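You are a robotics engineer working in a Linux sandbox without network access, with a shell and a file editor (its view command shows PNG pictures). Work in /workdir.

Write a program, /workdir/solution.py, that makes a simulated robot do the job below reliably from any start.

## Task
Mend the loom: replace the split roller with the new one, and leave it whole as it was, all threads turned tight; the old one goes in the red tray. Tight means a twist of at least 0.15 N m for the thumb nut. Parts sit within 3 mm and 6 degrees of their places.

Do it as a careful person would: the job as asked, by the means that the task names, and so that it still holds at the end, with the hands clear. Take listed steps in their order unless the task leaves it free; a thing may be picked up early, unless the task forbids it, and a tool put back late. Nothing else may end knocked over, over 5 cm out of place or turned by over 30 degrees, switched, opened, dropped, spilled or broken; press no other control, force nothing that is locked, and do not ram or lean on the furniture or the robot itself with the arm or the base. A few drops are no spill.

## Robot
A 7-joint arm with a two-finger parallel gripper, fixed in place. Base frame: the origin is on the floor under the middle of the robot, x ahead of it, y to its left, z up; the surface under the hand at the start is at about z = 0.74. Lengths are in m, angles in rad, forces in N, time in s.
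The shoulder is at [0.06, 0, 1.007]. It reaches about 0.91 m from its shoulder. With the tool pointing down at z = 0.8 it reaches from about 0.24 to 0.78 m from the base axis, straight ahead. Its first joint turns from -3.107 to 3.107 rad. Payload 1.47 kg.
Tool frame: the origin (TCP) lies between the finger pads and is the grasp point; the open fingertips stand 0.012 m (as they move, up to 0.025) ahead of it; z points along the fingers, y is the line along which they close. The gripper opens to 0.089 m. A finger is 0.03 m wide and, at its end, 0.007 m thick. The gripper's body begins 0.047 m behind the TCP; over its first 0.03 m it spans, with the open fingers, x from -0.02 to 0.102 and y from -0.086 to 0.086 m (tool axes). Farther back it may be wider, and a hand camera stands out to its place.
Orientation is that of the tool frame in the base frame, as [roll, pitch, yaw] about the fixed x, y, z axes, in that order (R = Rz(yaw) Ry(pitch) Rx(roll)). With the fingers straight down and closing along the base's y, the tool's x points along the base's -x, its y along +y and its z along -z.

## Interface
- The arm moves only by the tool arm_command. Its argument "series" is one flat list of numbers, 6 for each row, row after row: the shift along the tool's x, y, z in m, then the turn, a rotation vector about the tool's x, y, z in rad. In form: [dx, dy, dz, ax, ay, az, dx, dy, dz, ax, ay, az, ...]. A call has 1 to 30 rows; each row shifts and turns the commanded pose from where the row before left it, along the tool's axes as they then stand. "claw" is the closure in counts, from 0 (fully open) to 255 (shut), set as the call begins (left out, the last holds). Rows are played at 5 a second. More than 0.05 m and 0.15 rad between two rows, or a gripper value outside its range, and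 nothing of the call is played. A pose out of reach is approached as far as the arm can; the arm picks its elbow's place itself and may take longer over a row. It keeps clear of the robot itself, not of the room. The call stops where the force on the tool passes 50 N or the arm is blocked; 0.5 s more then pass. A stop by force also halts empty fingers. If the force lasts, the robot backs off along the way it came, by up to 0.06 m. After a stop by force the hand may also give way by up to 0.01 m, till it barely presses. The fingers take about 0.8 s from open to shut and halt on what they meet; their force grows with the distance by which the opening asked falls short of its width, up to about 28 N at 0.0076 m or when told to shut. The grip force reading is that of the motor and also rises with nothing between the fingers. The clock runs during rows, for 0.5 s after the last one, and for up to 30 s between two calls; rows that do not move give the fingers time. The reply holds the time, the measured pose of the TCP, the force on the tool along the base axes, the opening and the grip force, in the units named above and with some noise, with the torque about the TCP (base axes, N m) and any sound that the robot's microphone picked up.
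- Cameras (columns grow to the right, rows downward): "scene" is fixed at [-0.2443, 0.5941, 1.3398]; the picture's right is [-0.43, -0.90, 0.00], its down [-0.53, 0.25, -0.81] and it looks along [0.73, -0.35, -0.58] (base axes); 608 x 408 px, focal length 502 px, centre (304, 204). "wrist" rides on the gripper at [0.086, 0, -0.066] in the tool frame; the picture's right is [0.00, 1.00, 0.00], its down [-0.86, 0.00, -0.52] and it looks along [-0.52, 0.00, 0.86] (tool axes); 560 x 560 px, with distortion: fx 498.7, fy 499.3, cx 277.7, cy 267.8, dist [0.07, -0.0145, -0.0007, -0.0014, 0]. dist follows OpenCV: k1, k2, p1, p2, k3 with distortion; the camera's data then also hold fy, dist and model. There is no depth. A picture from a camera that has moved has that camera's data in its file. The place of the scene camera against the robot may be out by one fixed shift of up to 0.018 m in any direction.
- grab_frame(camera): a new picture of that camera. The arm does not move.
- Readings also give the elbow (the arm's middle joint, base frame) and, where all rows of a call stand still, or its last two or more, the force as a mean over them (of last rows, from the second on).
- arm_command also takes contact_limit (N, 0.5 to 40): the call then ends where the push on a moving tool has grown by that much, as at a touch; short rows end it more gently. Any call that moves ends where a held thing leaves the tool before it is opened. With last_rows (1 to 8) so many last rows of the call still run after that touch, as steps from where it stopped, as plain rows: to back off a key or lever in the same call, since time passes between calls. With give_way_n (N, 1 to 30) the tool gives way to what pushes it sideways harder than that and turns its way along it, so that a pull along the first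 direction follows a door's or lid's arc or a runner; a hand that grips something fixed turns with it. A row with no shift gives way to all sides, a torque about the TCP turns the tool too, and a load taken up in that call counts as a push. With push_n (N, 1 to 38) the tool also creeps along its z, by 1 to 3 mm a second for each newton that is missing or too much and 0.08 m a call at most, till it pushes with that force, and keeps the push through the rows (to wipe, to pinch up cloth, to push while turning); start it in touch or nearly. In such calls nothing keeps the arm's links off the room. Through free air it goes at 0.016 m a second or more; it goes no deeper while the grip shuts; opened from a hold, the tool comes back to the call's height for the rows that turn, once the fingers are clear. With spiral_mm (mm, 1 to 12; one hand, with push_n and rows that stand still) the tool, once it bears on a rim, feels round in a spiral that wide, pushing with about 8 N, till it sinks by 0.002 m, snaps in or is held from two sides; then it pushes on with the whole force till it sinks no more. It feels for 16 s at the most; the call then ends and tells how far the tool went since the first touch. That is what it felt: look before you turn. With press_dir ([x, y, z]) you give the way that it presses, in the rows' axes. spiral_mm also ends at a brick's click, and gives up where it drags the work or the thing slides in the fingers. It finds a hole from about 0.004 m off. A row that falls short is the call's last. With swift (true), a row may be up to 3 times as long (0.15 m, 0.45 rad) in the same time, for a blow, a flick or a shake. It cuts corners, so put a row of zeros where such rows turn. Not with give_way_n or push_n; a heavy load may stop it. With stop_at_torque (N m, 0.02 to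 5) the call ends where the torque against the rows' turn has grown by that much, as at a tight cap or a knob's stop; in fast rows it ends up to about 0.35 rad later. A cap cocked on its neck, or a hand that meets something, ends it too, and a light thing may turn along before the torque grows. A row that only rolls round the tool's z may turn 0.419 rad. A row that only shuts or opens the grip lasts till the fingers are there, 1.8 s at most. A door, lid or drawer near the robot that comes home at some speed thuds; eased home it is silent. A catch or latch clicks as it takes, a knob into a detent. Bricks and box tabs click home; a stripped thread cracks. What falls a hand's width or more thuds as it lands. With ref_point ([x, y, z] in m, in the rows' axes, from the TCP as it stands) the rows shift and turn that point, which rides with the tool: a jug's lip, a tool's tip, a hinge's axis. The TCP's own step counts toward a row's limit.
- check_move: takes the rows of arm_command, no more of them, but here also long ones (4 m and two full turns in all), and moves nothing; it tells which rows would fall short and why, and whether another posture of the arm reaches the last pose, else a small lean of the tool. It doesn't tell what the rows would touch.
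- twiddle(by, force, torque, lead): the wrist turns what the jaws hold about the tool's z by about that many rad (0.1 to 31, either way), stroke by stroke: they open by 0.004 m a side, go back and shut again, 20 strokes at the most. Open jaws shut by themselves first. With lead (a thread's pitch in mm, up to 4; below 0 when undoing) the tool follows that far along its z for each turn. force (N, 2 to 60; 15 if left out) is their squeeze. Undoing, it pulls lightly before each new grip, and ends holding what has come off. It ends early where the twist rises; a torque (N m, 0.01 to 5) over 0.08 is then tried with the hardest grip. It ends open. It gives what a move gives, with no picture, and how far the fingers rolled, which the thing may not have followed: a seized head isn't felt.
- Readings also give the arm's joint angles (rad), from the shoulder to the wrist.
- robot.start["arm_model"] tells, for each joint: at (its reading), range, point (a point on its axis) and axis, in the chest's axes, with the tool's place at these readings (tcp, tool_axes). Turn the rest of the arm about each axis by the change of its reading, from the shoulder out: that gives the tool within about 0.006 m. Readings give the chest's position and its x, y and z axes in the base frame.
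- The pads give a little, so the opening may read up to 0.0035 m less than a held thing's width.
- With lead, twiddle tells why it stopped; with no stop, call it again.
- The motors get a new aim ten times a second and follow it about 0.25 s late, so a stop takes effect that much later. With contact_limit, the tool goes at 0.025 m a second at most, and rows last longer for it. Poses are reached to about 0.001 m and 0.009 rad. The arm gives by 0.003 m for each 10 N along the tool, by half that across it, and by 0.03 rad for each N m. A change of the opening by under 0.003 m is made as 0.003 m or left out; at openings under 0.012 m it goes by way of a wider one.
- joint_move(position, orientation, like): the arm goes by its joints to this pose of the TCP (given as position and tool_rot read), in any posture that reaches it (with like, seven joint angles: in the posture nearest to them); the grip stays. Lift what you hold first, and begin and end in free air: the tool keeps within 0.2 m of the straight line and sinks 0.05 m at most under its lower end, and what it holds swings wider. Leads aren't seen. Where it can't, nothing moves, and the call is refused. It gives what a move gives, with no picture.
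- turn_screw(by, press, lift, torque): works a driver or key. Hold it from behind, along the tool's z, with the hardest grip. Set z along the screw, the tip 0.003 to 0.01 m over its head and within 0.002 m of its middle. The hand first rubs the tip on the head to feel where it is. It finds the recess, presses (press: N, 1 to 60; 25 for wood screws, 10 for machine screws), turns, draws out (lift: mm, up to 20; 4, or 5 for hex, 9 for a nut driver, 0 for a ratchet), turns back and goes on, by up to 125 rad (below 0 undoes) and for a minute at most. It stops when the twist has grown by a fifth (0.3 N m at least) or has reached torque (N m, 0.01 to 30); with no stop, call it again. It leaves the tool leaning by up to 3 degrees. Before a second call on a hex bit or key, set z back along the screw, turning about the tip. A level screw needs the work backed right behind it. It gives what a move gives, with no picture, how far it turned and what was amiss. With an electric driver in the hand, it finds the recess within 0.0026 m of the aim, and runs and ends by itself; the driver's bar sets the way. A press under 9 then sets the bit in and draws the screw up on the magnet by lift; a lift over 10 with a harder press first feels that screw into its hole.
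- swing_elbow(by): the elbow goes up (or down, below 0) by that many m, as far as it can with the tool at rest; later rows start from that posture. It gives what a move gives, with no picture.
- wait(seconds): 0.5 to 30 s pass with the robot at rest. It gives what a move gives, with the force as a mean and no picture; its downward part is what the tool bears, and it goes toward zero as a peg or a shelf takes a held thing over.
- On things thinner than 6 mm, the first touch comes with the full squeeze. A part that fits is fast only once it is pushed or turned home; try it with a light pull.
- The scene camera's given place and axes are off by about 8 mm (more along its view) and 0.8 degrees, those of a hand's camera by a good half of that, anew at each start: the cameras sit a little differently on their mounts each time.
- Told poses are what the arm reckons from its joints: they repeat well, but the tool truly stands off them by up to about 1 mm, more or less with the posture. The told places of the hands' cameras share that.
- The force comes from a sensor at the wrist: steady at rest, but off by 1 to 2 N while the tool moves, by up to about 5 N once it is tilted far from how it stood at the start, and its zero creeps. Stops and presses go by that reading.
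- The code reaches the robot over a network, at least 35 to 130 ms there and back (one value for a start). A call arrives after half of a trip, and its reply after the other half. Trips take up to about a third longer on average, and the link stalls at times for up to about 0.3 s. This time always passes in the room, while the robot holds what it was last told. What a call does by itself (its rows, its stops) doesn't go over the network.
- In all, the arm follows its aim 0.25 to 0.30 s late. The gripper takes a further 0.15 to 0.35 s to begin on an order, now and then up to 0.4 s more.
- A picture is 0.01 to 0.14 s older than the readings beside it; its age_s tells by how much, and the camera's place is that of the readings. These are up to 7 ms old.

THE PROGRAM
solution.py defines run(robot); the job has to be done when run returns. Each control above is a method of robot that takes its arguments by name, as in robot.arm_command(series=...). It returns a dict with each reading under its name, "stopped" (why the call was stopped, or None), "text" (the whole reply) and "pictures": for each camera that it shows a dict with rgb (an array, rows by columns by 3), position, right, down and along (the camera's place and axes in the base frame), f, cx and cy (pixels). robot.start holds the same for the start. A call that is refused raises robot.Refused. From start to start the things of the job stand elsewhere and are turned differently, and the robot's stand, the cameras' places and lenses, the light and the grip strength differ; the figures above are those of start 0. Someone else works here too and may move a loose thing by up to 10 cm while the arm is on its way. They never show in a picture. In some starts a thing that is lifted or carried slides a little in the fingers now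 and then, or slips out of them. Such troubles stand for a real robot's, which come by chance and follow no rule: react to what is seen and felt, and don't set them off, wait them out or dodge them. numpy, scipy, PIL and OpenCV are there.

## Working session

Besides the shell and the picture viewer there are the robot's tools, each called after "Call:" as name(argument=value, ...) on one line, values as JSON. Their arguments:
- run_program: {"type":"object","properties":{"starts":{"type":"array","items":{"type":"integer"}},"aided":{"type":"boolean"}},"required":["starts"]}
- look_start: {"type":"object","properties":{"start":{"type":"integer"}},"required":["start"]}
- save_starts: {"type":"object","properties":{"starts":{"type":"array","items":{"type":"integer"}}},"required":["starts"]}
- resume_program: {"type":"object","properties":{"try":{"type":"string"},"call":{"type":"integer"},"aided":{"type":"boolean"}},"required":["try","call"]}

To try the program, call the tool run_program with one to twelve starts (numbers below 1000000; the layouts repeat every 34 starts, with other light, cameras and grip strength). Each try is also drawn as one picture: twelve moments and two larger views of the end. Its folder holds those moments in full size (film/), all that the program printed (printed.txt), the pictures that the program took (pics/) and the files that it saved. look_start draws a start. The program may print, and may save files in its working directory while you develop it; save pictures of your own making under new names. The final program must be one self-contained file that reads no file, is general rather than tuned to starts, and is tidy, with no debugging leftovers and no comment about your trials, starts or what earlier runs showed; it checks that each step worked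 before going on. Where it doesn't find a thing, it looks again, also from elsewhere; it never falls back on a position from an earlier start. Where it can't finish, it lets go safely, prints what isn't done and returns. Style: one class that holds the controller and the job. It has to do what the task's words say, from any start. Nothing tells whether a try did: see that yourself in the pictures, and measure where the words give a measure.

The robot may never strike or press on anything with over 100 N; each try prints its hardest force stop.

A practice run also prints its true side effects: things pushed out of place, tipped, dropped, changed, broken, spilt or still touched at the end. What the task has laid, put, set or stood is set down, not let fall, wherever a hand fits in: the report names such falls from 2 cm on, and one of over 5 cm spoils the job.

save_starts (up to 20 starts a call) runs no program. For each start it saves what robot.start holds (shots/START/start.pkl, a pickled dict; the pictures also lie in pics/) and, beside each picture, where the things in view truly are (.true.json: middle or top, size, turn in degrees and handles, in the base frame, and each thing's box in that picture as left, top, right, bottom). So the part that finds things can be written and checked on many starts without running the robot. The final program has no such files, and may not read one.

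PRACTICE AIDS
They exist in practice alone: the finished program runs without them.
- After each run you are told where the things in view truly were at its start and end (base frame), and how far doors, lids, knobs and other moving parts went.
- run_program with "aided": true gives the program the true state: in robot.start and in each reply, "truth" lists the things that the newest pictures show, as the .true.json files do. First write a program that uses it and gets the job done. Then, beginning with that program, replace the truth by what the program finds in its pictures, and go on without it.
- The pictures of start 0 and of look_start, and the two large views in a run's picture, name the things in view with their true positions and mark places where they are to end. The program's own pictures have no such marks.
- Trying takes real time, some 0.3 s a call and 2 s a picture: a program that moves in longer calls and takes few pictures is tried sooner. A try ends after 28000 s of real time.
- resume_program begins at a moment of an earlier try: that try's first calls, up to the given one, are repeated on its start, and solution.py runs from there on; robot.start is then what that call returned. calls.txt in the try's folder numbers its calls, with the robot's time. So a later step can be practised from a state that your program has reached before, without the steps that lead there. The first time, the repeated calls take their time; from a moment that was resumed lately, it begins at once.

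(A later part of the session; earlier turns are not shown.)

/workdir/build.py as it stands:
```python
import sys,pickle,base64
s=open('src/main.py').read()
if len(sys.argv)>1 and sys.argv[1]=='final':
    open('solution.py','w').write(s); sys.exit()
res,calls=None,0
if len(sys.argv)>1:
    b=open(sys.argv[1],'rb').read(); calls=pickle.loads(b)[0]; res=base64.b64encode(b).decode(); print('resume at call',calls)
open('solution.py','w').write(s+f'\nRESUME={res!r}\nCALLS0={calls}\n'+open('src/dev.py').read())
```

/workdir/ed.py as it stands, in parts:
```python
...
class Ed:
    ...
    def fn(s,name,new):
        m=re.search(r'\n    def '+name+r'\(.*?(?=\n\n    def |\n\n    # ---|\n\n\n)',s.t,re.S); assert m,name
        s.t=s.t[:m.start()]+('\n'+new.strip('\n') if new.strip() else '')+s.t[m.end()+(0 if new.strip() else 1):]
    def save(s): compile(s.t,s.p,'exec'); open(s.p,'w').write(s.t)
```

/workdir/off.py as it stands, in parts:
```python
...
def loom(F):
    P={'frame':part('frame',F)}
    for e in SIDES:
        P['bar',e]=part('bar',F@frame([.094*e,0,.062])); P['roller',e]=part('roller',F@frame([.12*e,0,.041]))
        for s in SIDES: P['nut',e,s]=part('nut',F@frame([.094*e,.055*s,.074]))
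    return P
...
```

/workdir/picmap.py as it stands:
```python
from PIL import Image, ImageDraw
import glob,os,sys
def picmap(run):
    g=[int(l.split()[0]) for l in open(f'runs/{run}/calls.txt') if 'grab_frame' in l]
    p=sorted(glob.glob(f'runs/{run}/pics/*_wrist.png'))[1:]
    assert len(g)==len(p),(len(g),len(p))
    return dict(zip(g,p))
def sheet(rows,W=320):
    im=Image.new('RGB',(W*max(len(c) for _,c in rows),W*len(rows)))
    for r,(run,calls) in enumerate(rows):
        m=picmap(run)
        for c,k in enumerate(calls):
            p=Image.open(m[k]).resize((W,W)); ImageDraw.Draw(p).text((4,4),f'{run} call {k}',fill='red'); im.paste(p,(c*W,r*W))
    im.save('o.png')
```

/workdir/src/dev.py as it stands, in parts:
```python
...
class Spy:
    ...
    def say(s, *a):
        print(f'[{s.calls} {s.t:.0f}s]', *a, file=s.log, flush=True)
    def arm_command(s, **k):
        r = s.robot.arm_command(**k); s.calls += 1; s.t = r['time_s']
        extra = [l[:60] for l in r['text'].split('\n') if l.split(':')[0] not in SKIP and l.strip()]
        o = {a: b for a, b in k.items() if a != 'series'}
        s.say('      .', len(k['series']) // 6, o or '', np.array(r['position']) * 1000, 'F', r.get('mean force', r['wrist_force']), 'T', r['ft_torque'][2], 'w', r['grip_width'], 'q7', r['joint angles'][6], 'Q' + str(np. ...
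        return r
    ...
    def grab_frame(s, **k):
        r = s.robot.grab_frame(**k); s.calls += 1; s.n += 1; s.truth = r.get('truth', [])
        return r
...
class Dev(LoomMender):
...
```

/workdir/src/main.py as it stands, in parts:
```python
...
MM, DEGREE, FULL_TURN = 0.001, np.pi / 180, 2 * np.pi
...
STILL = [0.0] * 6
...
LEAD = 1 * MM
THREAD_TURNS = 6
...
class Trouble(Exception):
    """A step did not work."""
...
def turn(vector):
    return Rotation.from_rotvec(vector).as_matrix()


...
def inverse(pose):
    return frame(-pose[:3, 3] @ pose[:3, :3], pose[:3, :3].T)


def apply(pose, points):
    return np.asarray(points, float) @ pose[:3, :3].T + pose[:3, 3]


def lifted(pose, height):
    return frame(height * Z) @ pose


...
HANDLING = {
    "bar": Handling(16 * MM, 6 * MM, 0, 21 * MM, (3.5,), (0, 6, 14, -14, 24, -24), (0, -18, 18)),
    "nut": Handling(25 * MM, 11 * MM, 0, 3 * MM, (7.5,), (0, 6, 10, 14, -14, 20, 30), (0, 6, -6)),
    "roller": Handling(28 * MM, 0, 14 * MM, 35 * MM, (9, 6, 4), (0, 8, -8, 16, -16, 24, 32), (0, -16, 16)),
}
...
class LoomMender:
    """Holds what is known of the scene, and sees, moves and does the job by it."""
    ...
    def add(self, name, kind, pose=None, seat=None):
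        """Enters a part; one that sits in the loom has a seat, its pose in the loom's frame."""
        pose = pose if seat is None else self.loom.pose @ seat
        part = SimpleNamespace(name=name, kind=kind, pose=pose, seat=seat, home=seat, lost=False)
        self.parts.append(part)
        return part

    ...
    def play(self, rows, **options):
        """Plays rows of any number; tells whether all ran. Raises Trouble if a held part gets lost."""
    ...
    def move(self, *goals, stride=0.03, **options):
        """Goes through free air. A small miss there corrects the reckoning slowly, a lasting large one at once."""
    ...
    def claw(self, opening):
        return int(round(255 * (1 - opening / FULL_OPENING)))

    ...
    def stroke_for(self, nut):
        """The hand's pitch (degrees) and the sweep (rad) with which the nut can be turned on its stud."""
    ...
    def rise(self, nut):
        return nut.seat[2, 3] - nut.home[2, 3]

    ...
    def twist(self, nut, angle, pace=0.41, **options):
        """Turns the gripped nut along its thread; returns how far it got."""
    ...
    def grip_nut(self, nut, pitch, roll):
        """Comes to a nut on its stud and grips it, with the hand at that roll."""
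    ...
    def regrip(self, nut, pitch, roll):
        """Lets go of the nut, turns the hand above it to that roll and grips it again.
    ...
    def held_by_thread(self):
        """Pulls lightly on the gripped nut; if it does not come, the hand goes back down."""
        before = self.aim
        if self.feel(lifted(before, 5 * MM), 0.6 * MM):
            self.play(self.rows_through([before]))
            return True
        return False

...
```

View /workdir/o.png

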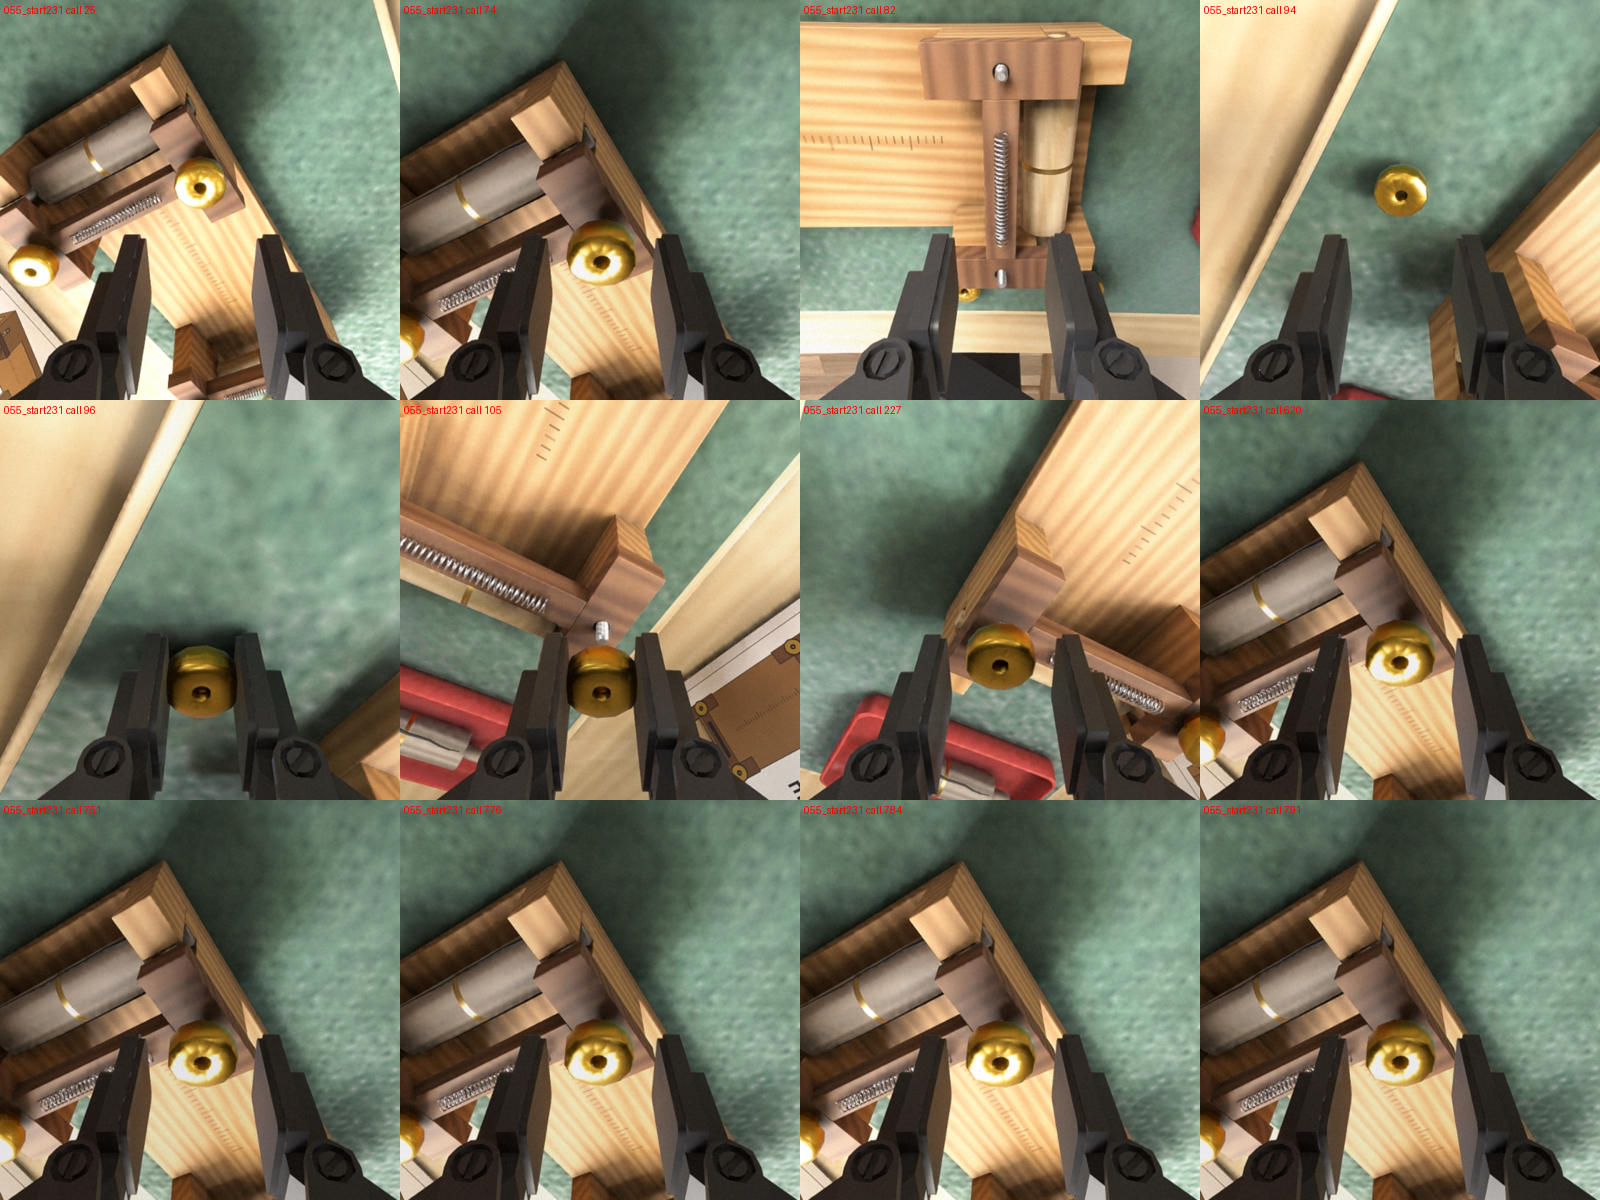

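```bash
cd /workdir; sed -i "s|p=sorted(glob.glob(f'runs/{run}/pics/\*_wrist.png'))\[1:\]|p=sorted(glob.glob(f'runs/{run}/pics/*_wrist.png'),key=lambda f:int(os.path.basename(f).split('_')[0]))[1:]|" picmap.py; python -c "
from picmap import *
r='055_start231'
sheet([(r,(25,74,82,94)),(r,(96,105,227,620)),(r,(751,776,784,791))],400)" && echo ok
```

```text
ok
```

View /workdir/o.png

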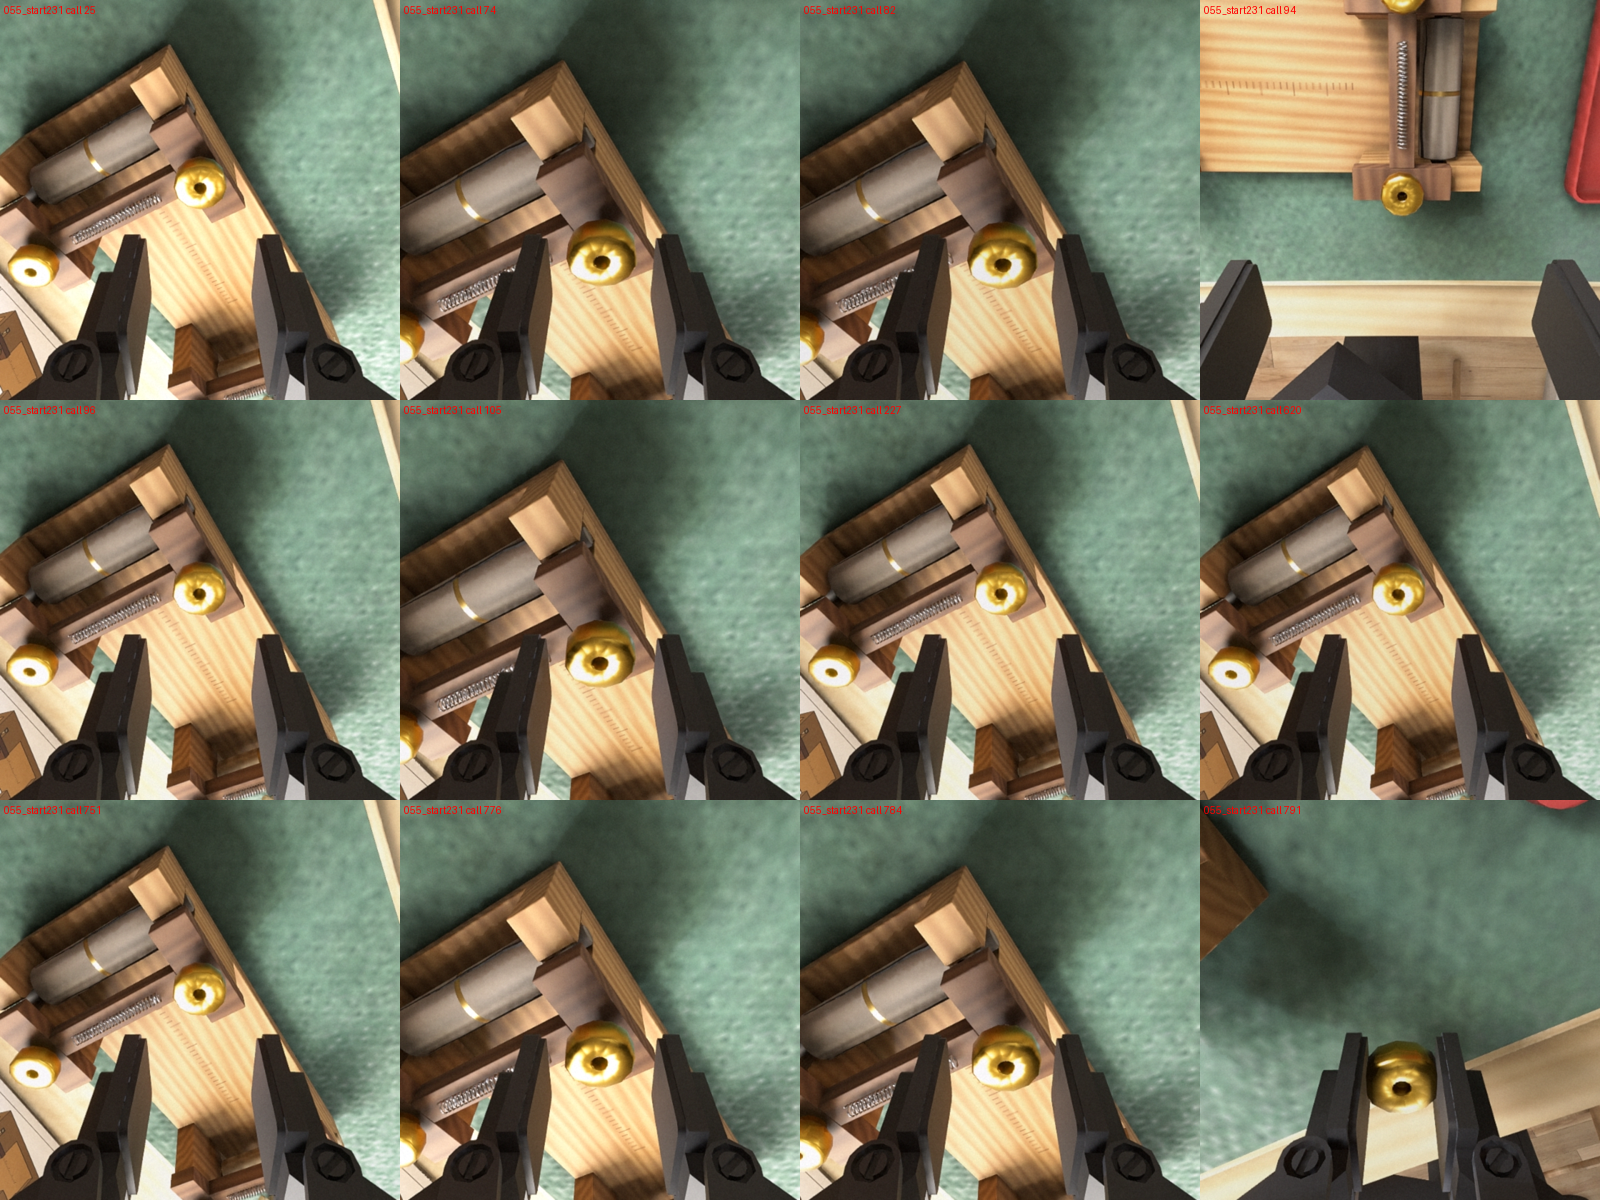

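```bash
cd /workdir; cat > solution.py <<'E'
import numpy as np
def show(tag, r):
    nuts=[t for t in r.get('truth',[]) if 'nut' in str(t.get('name',t))]
    print(tag, np.round(np.array(r['position'])*1000,1), 'F', r['wrist_force'], 'T', r['ft_torque'], 'w', r['grip_width'], 'gf', r['grasp_force'], r.get('stopped'))
def truth(robot):
    r=robot.grab_frame(camera='wrist')
    for t in r['truth']:
        if 'nut' in t['name'] or 'frame' in t['name']: print('   ', {k:v for k,v in t.items() if k not in('box','size','handles')})
def run(robot):
    show('start', robot.start); print(robot.start['text'][:600])
    truth(robot)
    show('wait', robot.wait(seconds=1))
    for k in range(8):
        r=robot.arm_command(series=[0,0,-0.0005,0,0,0]+[0]*12); show(f'up{k}', r)
        if abs(r['wrist_force'][2])>8: break
    truth(robot)
E
```

```text
(no output)
```

Call:
resume_program(try="055_start231", call=100, aided=true)

```text
start 231: the program ran to its end; ended at 222 s after 11 calls; force stops 0; side effects: loom nut b1 is still touched; picture: runs/056_start231/film.png
truly, at the start (base frame, m): roller middle [0.293, 0.534, 0.793], turned 45.0 degrees; spring bar middle [0.312, 0.515, 0.823], turned -45.0 degrees; roller middle [0.2, 0.667, 0.766], turned -32.0 degrees; spring bar middle [0.445, 0.383, 0.823], turned -45.0 degrees; thumb nut middle [0.273, 0.477, 0.834], turned -45.0 degrees; thumb nut middle [0.351, 0.554, 0.834], turned -45.0 degrees; thumb nut middle [0.406, 0.344, 0.834], turned -45.0 degrees; thumb nut middle [0.484, 0.421, 0.834], turned -45.0 degrees; split roller middle [0.463, 0.364, 0.793], turned 45.0 degrees; scrap tray top [0.573, 0.247, 0.756], turned -45.0 degrees; red tray middle [0.573, 0.247, 0.763], turned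 -45.0 degrees; green project board middle [0.368, 0.41, 0.748], turned -45.0 degrees; loom frame middle [0.378, 0.449, 0.793], turned -45.0 degrees
truly, at the end (base frame, m): roller middle [0.293, 0.535, 0.793], turned 45.0 degrees; spring bar middle [0.311, 0.516, 0.823], turned -45.0 degrees; roller middle [0.2, 0.667, 0.766], turned -32.0 degrees; spring bar middle [0.443, 0.382, 0.823], turned -45.0 degrees; thumb nut middle [0.272, 0.477, 0.834], turned -45.0 degrees; thumb nut middle [0.35, 0.555, 0.834], turned -45.0 degrees; thumb nut middle [0.404, 0.344, 0.844], turned 174.0 degrees; thumb nut middle [0.482, 0.421, 0.834], turned -45.0 degrees; split roller middle [0.462, 0.364, 0.793], turned 45.0 degrees; scrap tray top [0.573, 0.248, 0.756], turned -45.0 degrees; green project board middle [0.368, 0.41, 0.748], turned -45.0 degrees; loom frame middle [0.377, 0.449, 0.793], turned -45.0 degrees; red tray middle [0.573, 0.248, 0.763], turned -45.0 degrees; leaflet middle [0.579, 0.655, 0.873], turned -55.0 degrees
start [405.1 344.1 860.4] F [-0.4, -2.5, -0.3] T [-0.03, -0.04, -0.3] w 0.0256 gf 27.3 None
time_s: 209.8
position: [0.4051, 0.3441, 0.8604]
tool_rot: [3.14, -0.002, 2.871]
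wrist_force: [-0.4, -2.5, -0.3]
ft_torque: [-0.03, -0.04, -0.3]
grip_width: 0.0256
grasp_force: 27.3
joint angles: [-0.44, 0.731, 1.391, 2.07, -0.833, 1.091, -1.51]
elbow: [0.2651, -0.0401, 1.219]
joints allow a turn about the tool's z of: [5.061, -1.745]
chest position: [-0.0, -0.0001, 1.0071]
chest axes: [[1.0, -0.0001, 0.0], [0.0001, 1.0, 0.0001], [0.0, -0.0001, 1.0]]
    {'name': 'thumb nut', 'centre': [0.272, 0.477, 0.834], 'yaw': -45.0, 'tilt': 0, 'foot_top_z': [0.826, 0.842]}
    {'name': 'thumb nut', 'centre': [0.35, 0.555, 0.834], 'yaw': -45.0, 'tilt': 0, 'foot_top_z': [0.826, 0.842]}
    {'name': 'thumb nut', 'centre': [0.405, 0.344, 0.84], 'yaw': 174.0, 'tilt': 0, 'foot_top_z': [0.832, 0.848]}
    {'name': 'thumb nut', 'centre': [0.483, 0.421, 0.834], 'yaw': -45.0, 'tilt': 0, 'foot_top_z': [0.826, 0.842]}
    {'name': 'loom frame', 'centre': [0.378, 0.449, 0.793], 'yaw': -45.0, 'tilt': 0, 'foot_top_z': [0.752, 0.835]}
wait [405.1 344.1 860.4] F [2.0, -1.2, -0.2] T [-0.07, -0.03, -0.2] w 0.0256 gf 28.1 None
up0 [405.  344.1 860.4] F [2.0, -1.1, -0.2] T [-0.09, -0.02, -0.2] w 0.0256 gf 28.8 None
up1 [405.  344.1 860.4] F [2.3, -0.6, -2.2] T [-0.05, -0.1, -0.19] w 0.0256 gf 27.7 None
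up2 [404.9 344.1 860.4] F [2.5, -0.8, -2.2] T [-0.01, -0.06, -0.2] w 0.0256 gf 28.3 None
up3 [403.9 344.2 862.4] F [0.9, -2.5, -1.1] T [-0.01, 0.01, 0.0] w 0.0256 gf 28.2 None
up4 [404.  344.2 862.3] F [0.2, -1.8, -0.6] T [0.0, -0.03, 0.0] w 0.0256 gf 27.9 None
up5 [404.5 344.3 863.4] F [-0.1, -0.2, -0.9] T [0.03, 0.0, 0.0] w 0.0256 gf 28.2 None
up6 [404.5 344.3 863.4] F [0.1, -0.2, -0.7] T [0.02, 0.02, 0.0] w 0.0256 gf 27.9 None
up7 [404.6 344.3 864.2] F [0.1, -0.3, -0.7] T [0.05, 0.02, 0.0] w 0.0256 gf 28.0 None
    {'name': 'thumb nut', 'centre': [0.272, 0.477, 0.834], 'yaw': -45.0, 'tilt': 0, 'foot_top_z': [0.826, 0.842]}
    {'name': 'thumb nut', 'centre': [0.35, 0.555, 0.834], 'yaw': -45.0, 'tilt': 0, 'foot_top_z': [0.826, 0.842]}
    {'name': 'thumb nut', 'centre': [0.404, 0.344, 0.844], 'yaw': 174.0, 'tilt': 0, 'foot_top_z': [0.836, 0.852]}
    {'name': 'thumb nut', 'centre': [0.482, 0.421, 0.834], 'yaw': -45.0, 'tilt': 0, 'foot_top_z': [0.826, 0.842]}
    {'name': 'loom frame', 'centre': [0.377, 0.449, 0.793], 'yaw': -45.0, 'tilt': 0, 'foot_top_z': [0.752, 0.835]}
```

```bash
cd /workdir; cp solution.py probe231.py; for r in 051_start163 051_start164 050_start153; do echo == $r; grep -n -B3 -A3 '> held_by_thread' runs/$r/log.txt | head -32 | cut -c1-190; done
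```

```text
== 051_start163
107-[77 161s]       . 3  [405.2 343.2 859.4] F [0.0, 0.1, 0.4] T 0.0 w 0.0367 q7 2.112  
108-[78 163s]       . 1 {'claw': 255} [405.1 343.1 859.5] F [-0.27, 0.02, 0.39] T 0.0 w 0.0255 q7 2.112  
109-[79 166s]       . 11  [405.1 343.  859.9] F [0.5, 0.2, -0.2] T 0.01 w 0.0255 q7 -1.988  
110:[79 166s]  > held_by_thread
111-[80 168s]       . 9 {'contact_limit': 3.0} [404.9 342.9 859.9] F [-0.7, -0.6, 0.0] T -0.01 w 0.0255 q7 -1.988  ['stopped in row 2: the force on the tool changed by as much a']
112-[81 169s]       . 1  [404.9 342.9 859.9] F [-0.1, 0.0, 0.2] T -0.01 w 0.0255 q7 -1.988  
113-[81 169s]    = held_by_thread True
--
118-[85 175s]       . 3  [405.1 343.8 859.4] F [-0.1, -0.2, 0.7] T 0.0 w 0.0363 q7 2.121  
119-[86 177s]       . 1 {'claw': 255} [405.  343.8 859.5] F [-0.17, -0.22, 0.7] T -0.01 w 0.024 q7 2.121  
120-[87 180s]       . 11  [405.2 343.2 860.4] F [0.4, -1.3, 0.3] T -0.02 w 0.024 q7 -1.97  
121:[87 180s]  > held_by_thread
122-[88 182s]       . 9 {'contact_limit': 3.0} [404.6 343.9 864.5] F [0.3, 0.4, -0.5] T 0.0 w 0.024 q7 -1.974  
123-[88 182s]    = held_by_thread False
124-[89 183s]       . 1  [405.3 343.6 873. ] F [-0.2, 0.3, -0.2] T -0.01 w 0.024 q7 -1.984  
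--
201-[149 289s]       . 3  [482.3 422.1 859.8] F [0.7, 0.2, 0.2] T 0.0 w 0.0367 q7 2.26  
202-[150 291s]       . 1 {'claw': 255} [482.3 422.  859.8] F [0.72, 0.09, 0.24] T 0.01 w 0.0255 q7 2.26  
203-[151 294s]       . 11  [482.5 421.  859.7] F [2.0, 0.6, -2.8] T 0.03 w 0.0255 q7 -1.611 Q[-0.   0.9  1.1  1.6 -0.8  1.2 -1.6] 
204:[151 294s]  > held_by_thread
205-[152 295s]       . 9 {'contact_limit': 3.0} [482.7 421.8 859.8] F [1.7, -0.4, -3.3] T 0.0 w 0.0255 q7 -1.609 Q[-0.   0.9  1.1  1.6 -0.8  1.2 -1.6] ['stopped in row 6: the force on the to
206-[153 296s]       . 1  [482.7 421.8 859.8] F [2.0, -0.2, -2.3] T 0.0 w 0.0255 q7 -1.609 Q[-0.   0.9  1.1  1.6 -0.8  1.2 -1.6] 
207-[153 296s]    = held_by_thread True
--
212-[157 302s]       . 3  [482.2 421.5 860.8] F [0.0, 0.3, -0.2] T 0.01 w 0.0367 q7 2.26  
213-[158 304s]       . 1 {'claw': 255} [482.3 421.5 860.8] F [0.19, 0.17, -0.25] T 0.02 w 0.024 q7 2.26  
214-[159 306s]       . 11  [482.1 421.5 861.3] F [-0.5, 0.1, -0.6] T 0.0 w 0.024 q7 -1.616 Q[-0.   0.9  1.1  1.6 -0.8  1.2 -1.6] 
215:[159 306s]  > held_by_thread
216-[160 309s]       . 9 {'contact_limit': 3.0} [481.9 421.3 866.1] F [0.0, 0.3, -0.4] T 0.0 w 0.024 q7 -1.616 Q[-0.   0.9  1.1  1.6 -0.8  1.2 -1.6] 
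217-[160 309s]    = held_by_thread False
218-[161 310s]       . 1  [481.6 421.9 874.4] F [0.2, 0.2, -0.8] T 0.0 w 0.024 q7 -1.621 Q[-0.   0.9  1.2  1.6 -0.8  1.3 -1.6] 
--
== 051_start164
107-[75 162s]       . 3  [404.5 343.7 859.4] F [0.2, -0.1, 0.6] T -0.01 w 0.0367 q7 2.25  
108-[76 163s]       . 1 {'claw': 255} [404.5 343.6 859.5] F [0.19, -0.06, 0.81] T 0.0 w 0.0255 q7 2.25  
109-[77 166s]       . 11  [405.4 342.9 860.1] F [-0.7, -2.8, 0.6] T -0.02 w 0.0255 q7 -1.539 Q[-0.4  0.7  1.4  2.1 -0.8  1.1 -1.5] 
110:[77 166s]  > held_by_thread
111-[78 167s]       . 9 {'contact_limit': 3.0} [405.1 342.8 860.1] F [-0.7, -1.2, 0.5] T 0.02 w 0.0255 q7 -1.539 Q[-0.4  0.7  1.4  2.1 -0.8  1.1 -1.5] ['stopped in row 3: the force on the to
112-[79 168s]       . 1  [405.1 342.8 860.1] F [-1.0, -1.0, 0.4] T 0.02 w 0.0255 q7 -1.539 Q[-0.4  0.7  1.4  2.1 -0.8  1.1 -1.5] 
113-[79 168s]    = held_by_thread True
--
118-[83 174s]       . 3  [404.2 343.3 859.3] F [-0.1, 0.0, 0.6] T 0.01 w 0.0363 q7 2.257  
119-[84 175s]       . 1 {'claw': 255} [404.3 343.3 859.7] F [-0.69, -0.11, 1.11] T 0.01 w 0.024 q7 2.26  
120-[85 178s]       . 11  [405.1 343.  860.5] F [-0.7, 0.1, 0.4] T 0.0 w 0.024 q7 -1.527 Q[-0.4  0.7  1.4  2.1 -0.8  1.1 -1.5] 
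121:[85 178s]  > held_by_thread
122-[86 181s]       . 9 {'contact_limit': 3.0} [405.  343.1 865.2] F [0.1, 0.4, -0.1] T 0.01 w 0.024 q7 -1.531 Q[-0.4  0.7  1.4  2.1 -0.8  1.1 -1.5] 
123-[86 181s]    = held_by_thread False
124-[87 182s]       . 1  [404.5 343.1 873.4] F [-0.2, 0.2, 0.2] T 0.01 w 0.024 q7 -1.538 Q[-0.5  0.7  1.4  2.1 -0.8  1.1 -1.5] 
--
204-[150 292s]       . 3  [481.4 420.4 859.5] F [0.2, -0.1, 0.3] T 0.01 w 0.0367 q7 2.143  
205-[151 294s]       . 1 {'claw': 255} [481.6 420.3 859.7] F [0.43, -0.07, 0.48] T 0.01 w 0.0255 q7 2.143  
206-[152 297s]       . 11  [482.3 420.2 860.1] F [0.5, -1.2, 0.5] T 0.01 w 0.0255 q7 -1.737  
207:[152 297s]  > held_by_thread
208-[153 298s]       . 9 {'contact_limit': 3.0} [482.2 420.  860.1] F [-0.3, -1.5, 0.5] T 0.02 w 0.0255 q7 -1.735  ['stopped in row 5: the force on the tool changed by as much a']
209-[154 299s]       . 1  [482.2 420.  860.1] F [0.06, -1.12, 0.57] T 0.01 w 0.0255 q7 -1.735  
210-[154 299s]    = held_by_thread True
--
215-[158 305s]       . 3  [481.6 420.5 859.7] F [0.5, -0.3, 0.5] T 0.01 w 0.0363 q7 2.136  
216-[159 307s]       . 1 {'claw': 255} [481.7 420.5 859.7] F [0.62, 0.01, 0.53] T 0.0 w 0.024 q7 2.145  
217-[160 310s]       . 11  [482.  420.2 860.9] F [0.5, -0.4, 0.6] T 0.0 w 0.024 q7 -1.74  
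218:[160 310s]  > held_by_thread
219-[161 312s]       . 9 {'contact_limit': 3.0} [481.6 420.1 865.7] F [-0.1, -0.1, 0.2] T 0.0 w 0.024 q7 -1.74  
220-[161 312s]    = held_by_thread False
221-[162 313s]       . 1  [481.5 419.8 873.6] F [0.0, -0.3, 0.0] T 0.0 w 0.024 q7 -1.745  
--
== 050_start153
106-[74 152s]       . 3  [512.5 377.7 859.3] F [0.1, 0.2, 0.3] T 0.01 w 0.0365 q7 2.012  
107-[75 154s]       . 1 {'claw': 255} [512.3 377.6 859.5] F [-0.28, -0.22, 0.42] T 0.0 w 0.024 q7 2.012  
108-[76 156s]       . 11  [512.3 377.8 860.1] F [-1.1, 0.1, 0.7] T 0.01 w 0.024 q7 -1.902  
109:[76 156s]  > held_by_thread
110-[77 159s]       . 9 {'contact_limit': 3.0} [512.3 377.2 864.3] F [0.3, -0.1, -0.4] T 0.0 w 0.024 q7 -1.901  
111-[77 159s]    = held_by_thread False
112-[78 160s]       . 1  [512.6 377.8 872.7] F [0.1, -0.2, -0.6] T 0.01 w 0.024 q7 -1.904  
--
190-[139 266s]       . 3  [591.3 454.4 859.4] F [0.4, 0.0, 0.2] T 0.0 w 0.0365 q7 2.112  
191-[140 268s]       . 1 {'claw': 255} [590.8 454.4 859.4] F [-0.58, -0.47, 0.38] T -0.01 w 0.0256 q7 2.112  
192-[141 271s]       . 11  [590.5 454.7 860.4] F [0.1, 0.2, 0.1] T -0.01 w 0.0256 q7 -1.883  
193:[141 271s]  > held_by_thread
194-[142 272s]       . 9 {'contact_limit': 3.0} [590.5 454.7 860.4] F [-0.1, -0.3, 0.2] T 0.0 w 0.0256 q7 -1.881  ['stopped in row 5: the force on the tool changed by as much a']
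195-[143 273s]       . 1  [590.5 454.7 860.4] F [0.3, -0.1, 0.1] T 0.0 w 0.0256 q7 -1.881  
196-[143 273s]    = held_by_thread True
--
201-[147 279s]       . 3  [590.9 454.1 860.4] F [0.3, -0.6, 0.0] T -0.01 w 0.0365 q7 2.112  
202-[148 280s]       . 1 {'claw': 255} [590.8 454.  860.1] F [0.13, -0.33, 0.08] T -0.01 w 0.024 q7 2.112  
203-[149 284s]       . 11  [590.6 454.3 860.4] F [0.1, 0.4, -0.1] T 0.0 w 0.024 q7 -1.897  
204:[149 284s]  > held_by_thread
205-[150 286s]       . 9 {'contact_limit': 3.0} [590.8 454.4 865.5] F [0.4, -0.1, -0.4] T -0.01 w 0.024 q7 -1.899  
206-[150 286s]    = held_by_thread False
207-[151 287s]       . 1  [590.6 454.3 873.2] F [0.3, -0.2, -0.6] T -0.01 w 0.024 q7 -1.902  
--
650-[383 896s]       . 20 {'contact_limit': 3.0} [592.  453.3 860. ] F [0.8, 0.4, 0.4] T 0.0 w 0.024 q7 -2.257 Q[-2.2 -1.   2.6  0.9  0.4  1.3 -2.3] ['stopped in row 15: the force on the too
651-[384 897s]       . 8 {'contact_limit': 3.0} [592.  453.3 860. ] F [0.7, 0.5, 0.5] T 0.01 w 0.024 q7 -2.257 Q[-2.2 -1.   2.6  0.9  0.4  1.3 -2.3] ['stopped in row 3: the force on the tool
652-[385 900s]       . 11 {'stop_at_torque': 0.15} [592.1 454.8 859.3] F [-0.3, 2.3, -0.2] T 0.02 w 0.024 q7 1.806 Q[-2.1 -1.2  2.1  0.8  0.9  1.5  1.8] 
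653:[385 900s]  > held_by_thread
654-[386 901s]       . 9 {'contact_limit': 3.0} [591.8 454.1 859.4] F [-1.3, -0.3, -0.5] T -0.03 w 0.024 q7 1.803 Q[-2.1 -1.2  2.1  0.8  0.9  1.5  1.8] ['stopped in row 6: the force on the t
655-[387 902s]       . 1  [591.8 454.1 859.4] F [-0.7, -0.8, -0.2] T -0.03 w 0.024 q7 1.803 Q[-2.1 -1.2  2.1  0.8  0.9  1.5  1.8] 
656-[387 902s]    = held_by_thread True
```

Call:
resume_program(try="055_start231", call=99, aided=true)

```text
start 231: the program ran to its end; ended at 221 s after 11 calls; force stops 0; side effects: loom nut b1 is still touched; picture: runs/057_start231/film.png
truly, at the start (base frame, m): roller middle [0.293, 0.534, 0.793], turned 45.0 degrees; spring bar middle [0.312, 0.515, 0.823], turned -45.0 degrees; roller middle [0.2, 0.667, 0.766], turned -32.0 degrees; spring bar middle [0.445, 0.383, 0.823], turned -45.0 degrees; thumb nut middle [0.273, 0.477, 0.834], turned -45.0 degrees; thumb nut middle [0.351, 0.554, 0.834], turned -45.0 degrees; thumb nut middle [0.406, 0.344, 0.834], turned -45.0 degrees; thumb nut middle [0.484, 0.421, 0.834], turned -45.0 degrees; split roller middle [0.463, 0.364, 0.793], turned 45.0 degrees; scrap tray top [0.573, 0.247, 0.756], turned -45.0 degrees; red tray middle [0.573, 0.247, 0.763], turned -45.0 degrees; green project board middle [0.368, 0.41, 0.748], turned -45.0 degrees; loom frame middle [0.378, 0.449, 0.793], turned -45.0 degrees
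truly, at the end (base frame, m): roller middle [0.293, 0.535, 0.793], turned 45.0 degrees; spring bar middle [0.311, 0.516, 0.823], turned -45.0 degrees; roller middle [0.2, 0.667, 0.766], turned -32.0 degrees; spring bar middle [0.444, 0.382, 0.823], turned -45.0 degrees; thumb nut middle [0.272, 0.477, 0.834], turned -45.0 degrees; thumb nut middle [0.35, 0.554, 0.834], turned -45.0 degrees; thumb nut middle [0.405, 0.344, 0.843], turned 172.0 degrees; thumb nut middle [0.483, 0.421, 0.834], turned -45.0 degrees; split roller middle [0.462, 0.364, 0.793], turned 45.0 degrees; green project board middle [0.368, 0.41, 0.748], turned -45.0 degrees; loom frame middle [0.378, 0.449, 0.793], turned -45.0 degrees; red tray middle [0.573, 0.248, 0.763], turned -45.0 degrees; leaflet middle [0.579, 0.655, 0.873], turned -55.0 degrees
start [404.7 344.4 859.6] F [0.7, 0.1, 0.3] T [-0.03, 0.04, 0.01] w 0.024 gf 27.8 None
time_s: 206.9
position: [0.4047, 0.3444, 0.8596]
tool_rot: [-3.14, 0.0, -1.311]
wrist_force: [0.7, 0.1, 0.3]
mean force: [0.53, -0.11, 0.16]
ft_torque: [-0.03, 0.04, 0.01]
grip_width: 0.024
grasp_force: 27.8
joint angles: [0.133, 0.248, 0.677, 2.126, -0.211, 0.831, 2.248]
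elbow: [0.1661, 0.0472, 1.2811]
joints allow a turn about the tool's z of: [0.873, -5.934]
chest position: [-0.0, 0.0, 1.0071]
chest axes: [[1.0, 0.0, 0.0], [0.0, 1.0, 0.0], [0.0, 0.0, 1.0]]
    {'name': 'thumb nut', 'centre': [0.272, 0.477, 0.834], 'yaw': -45.0, 'tilt': 0, 'foot_top_z': [0.826, 0.842]}
    {'name': 'thumb nut', 'centre': [0.35, 0.554, 0.834], 'yaw': -45.0, 'tilt': 0, 'foot_top_z': [0.826, 0.842]}
    {'name': 'thumb nut', 'centre': [0.405, 0.344, 0.84], 'yaw': 172.0, 'tilt': 0, 'foot_top_z': [0.832, 0.848]}
    {'name': 'thumb nut', 'centre': [0.483, 0.421, 0.834], 'yaw': -45.0, 'tilt': 0, 'foot_top_z': [0.826, 0.842]}
    {'name': 'loom frame', 'centre': [0.378, 0.449, 0.793], 'yaw': -45.0, 'tilt': 0, 'foot_top_z': [0.752, 0.835]}
wait [404.7 344.4 859.6] F [0.9, -0.2, 0.4] T [0.01, 0.05, 0.01] w 0.024 gf 28.0 None
up0 [404.7 344.4 859.6] F [0.9, 0.0, 0.4] T [-0.02, 0.07, 0.01] w 0.024 gf 27.8 None
up1 [404.8 344.9 862.2] F [0.0, -0.2, -0.8] T [0.05, 0.0, 0.01] w 0.024 gf 27.5 None
up2 [404.8 344.  861.4] F [0.2, 0.1, -0.6] T [-0.01, 0.04, 0.0] w 0.024 gf 27.9 None
up3 [404.8 344.2 862.3] F [-0.2, 0.0, -0.6] T [0.0, -0.02, 0.01] w 0.024 gf 27.9 None
up4 [404.8 344.2 862.3] F [-0.2, -0.3, -0.5] T [0.04, -0.03, 0.0] w 0.024 gf 27.4 None
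up5 [404.8 344.2 862.3] F [-0.1, -0.1, -0.7] T [0.02, -0.02, 0.0] w 0.024 gf 27.7 None
up6 [404.7 344.  862.9] F [0.0, -0.4, -0.8] T [0.05, 0.0, 0.01] w 0.024 gf 27.6 None
up7 [404.7 344.  862.9] F [0.1, -0.3, -0.7] T [0.04, 0.02, 0.01] w 0.024 gf 27.7 None
    {'name': 'thumb nut', 'centre': [0.272, 0.477, 0.834], 'yaw': -45.0, 'tilt': 0, 'foot_top_z': [0.826, 0.842]}
    {'name': 'thumb nut', 'centre': [0.35, 0.554, 0.834], 'yaw': -45.0, 'tilt': 0, 'foot_top_z': [0.826, 0.842]}
    {'name': 'thumb nut', 'centre': [0.405, 0.344, 0.843], 'yaw': 172.0, 'tilt': 0, 'foot_top_z': [0.835, 0.851]}
    {'name': 'thumb nut', 'centre': [0.483, 0.421, 0.834], 'yaw': -45.0, 'tilt': 0, 'foot_top_z': [0.826, 0.842]}
    {'name': 'loom frame', 'centre': [0.378, 0.449, 0.793], 'yaw': -45.0, 'tilt': 0, 'foot_top_z': [0.752, 0.835]}
```

```bash
cd /workdir; cat > e49.py <<'E'
from ed import Ed
e=Ed()
e.fn('unscrew','''    def lift_off(self, nut):
        """Takes up the gripped nut if it is at its thread's end and yields to a light pull; tells whether it did."""
        if self.rise(nut) < (THREAD_TURNS - 0.1) * LEAD or self.held_by_thread():
            return False
        self.held, self.in_hand, nut.seat = nut, inverse(self.grip.pose), None
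        self.move(lifted(self.aim, 8 * MM))
        return True

    def unscrew(self, nut):
        """Turns a nut till it comes off its stud, and holds it. One that merely lies there lifts, but does not turn."""
        pitch, sweep = self.stroke_for(nut)
        self.grip_nut(nut, pitch, -sweep / 2)
        for _ in range(int((THREAD_TURNS + 4) * FULL_TURN / sweep)):
            if self.lift_off(nut):
                return
            if self.twist(nut, sweep) < sweep / 2:
                raise Trouble("the thumb nut does not turn")
            if self.lift_off(nut):
                return
            self.regrip(nut, pitch, -sweep / 2)
        raise Trouble("the thumb nut does not come off")
''')
e.save()
E
cat ed.py; python e49.py; diff src/main_v10.py src/main.py; awk 'length>120' src/main.py; cat src/inject2.py
```

```text
import re
class Ed:
    def __init__(s,p='src/main.py'): s.p=p; s.t=open(p).read()
    def rep(s,a,b,n=1):
        assert s.t.count(a)==n,(s.t.count(a),a); s.t=s.t.replace(a,b)
    def fn(s,name,new):
        m=re.search(r'\n    def '+name+r'\(.*?(?=\n\n    def |\n\n    # ---|\n\n\n)',s.t,re.S); assert m,name
        s.t=s.t[:m.start()]+('\n'+new.strip('\n') if new.strip() else '')+s.t[m.end()+(0 if new.strip() else 1):]
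    def save(s): compile(s.t,s.p,'exec'); open(s.p,'w').write(s.t)
1322a1323,1330
>     def lift_off(self, nut):
>         """Takes up the gripped nut if it is at its thread's end and yields to a light pull; tells whether it did."""
>         if self.rise(nut) < (THREAD_TURNS - 0.1) * LEAD or self.held_by_thread():
>             return False
>         self.held, self.in_hand, nut.seat = nut, inverse(self.grip.pose), None
>         self.move(lifted(self.aim, 8 * MM))
>         return True
> 
1324c1332
<         """Turns a nut till it comes off its stud, and holds it."""
---
>         """Turns a nut till it comes off its stud, and holds it. One that merely lies there lifts, but does not turn."""
1327a1336,1337
>             if self.lift_off(nut):
>                 return
1330,1332c1340
<             if self.rise(nut) > (THREAD_TURNS - 0.1) * LEAD and not self.held_by_thread():
<                 self.held, self.in_hand, nut.seat = nut, inverse(self.grip.pose), None
<                 self.move(lifted(self.aim, 8 * MM))
---
>             if self.lift_off(nut):

# fault injection (development only): open the fingers while a nut is over the loom
_rng = None
_done = set()
def _travel(s, goal, low=False, **options):
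    global _rng
    if _rng is None: _rng = np.random.default_rng(int(s.robot.start['pictures']['wrist']['rgb'].sum()) % 100000)
    if s.held and s.held.kind == 'nut' and s.count in (3, 8, 9) and s.count not in _done:
        _done.add(s.count)
        a, b = s.raised(s.aim), s.raised(goal)
        rows = s.rows_through([a, b], 0.012); pose = s.aim; ks = []
        for k, r in enumerate(rows):
            pose = pose @ pose_of(np.array(r)); p = apply(inverse(s.loom.pose), (pose @ s.in_hand)[:3, 3])
            if abs(p[1]) < 0.058 and p[2] > 0.095: ks.append(k + 1)
        if ks:
            s.play(rows[:int(_rng.choice(ks))]); s.robot.say(' ! inject', s.held.name, 'at', apply(inverse(s.loom.pose), s.held.pose[:3, 3]) * 1000)
            s.play([STILL], claw=s.claw(HANDLING[s.held.kind].width + 8 * MM)); s.play([STILL], claw=255)
    return LoomMender.travel(s, goal, low, **options)
Dev.travel = _travel
```

```bash
cd /workdir; cat > src/inject3.py <<'E'

# fault injection (development only): open the fingers while a nut is right over its stud
_done = set()
def _drop(s):
    _done.add(s.count); s.robot.say(' ! inject', s.held.name, 'at', apply(inverse(s.loom.pose), s.held.pose[:3, 3]) * 1000)
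    s.play([STILL], claw=s.claw(HANDLING['nut'].width + 8 * MM)); s.play([STILL], claw=255)
def _lift_off(s, nut):
    if s.count in (2, 3) and s.count not in _done:
        if s.rise(nut) < (THREAD_TURNS - 0.1) * LEAD or s.held_by_thread(): return False
        s.held, s.in_hand, nut.seat = nut, inverse(s.grip.pose), None
        s.move(lifted(s.aim, (1 if s.count == 2 else 4) * MM)); _drop(s)
    return LoomMender.lift_off(s, nut)
Dev.lift_off = _lift_off
_feel0 = Dev.feel
def _feel(s, goal, stride, limit=3.0):
    if s.held and s.held.kind == 'nut' and s.count in (8, 9) and s.count not in _done and abs(stride - 0.7 * MM) < 1e-9:
        s.move(lifted(s.aim, -(4 if s.count == 8 else 1) * MM)); _drop(s)
    return _feel0(s, goal, stride, limit)
Dev.feel = _feel
E
python build.py; cat src/inject3.py >> solution.py; python -c "import solution"
```

```text
(no output)
```

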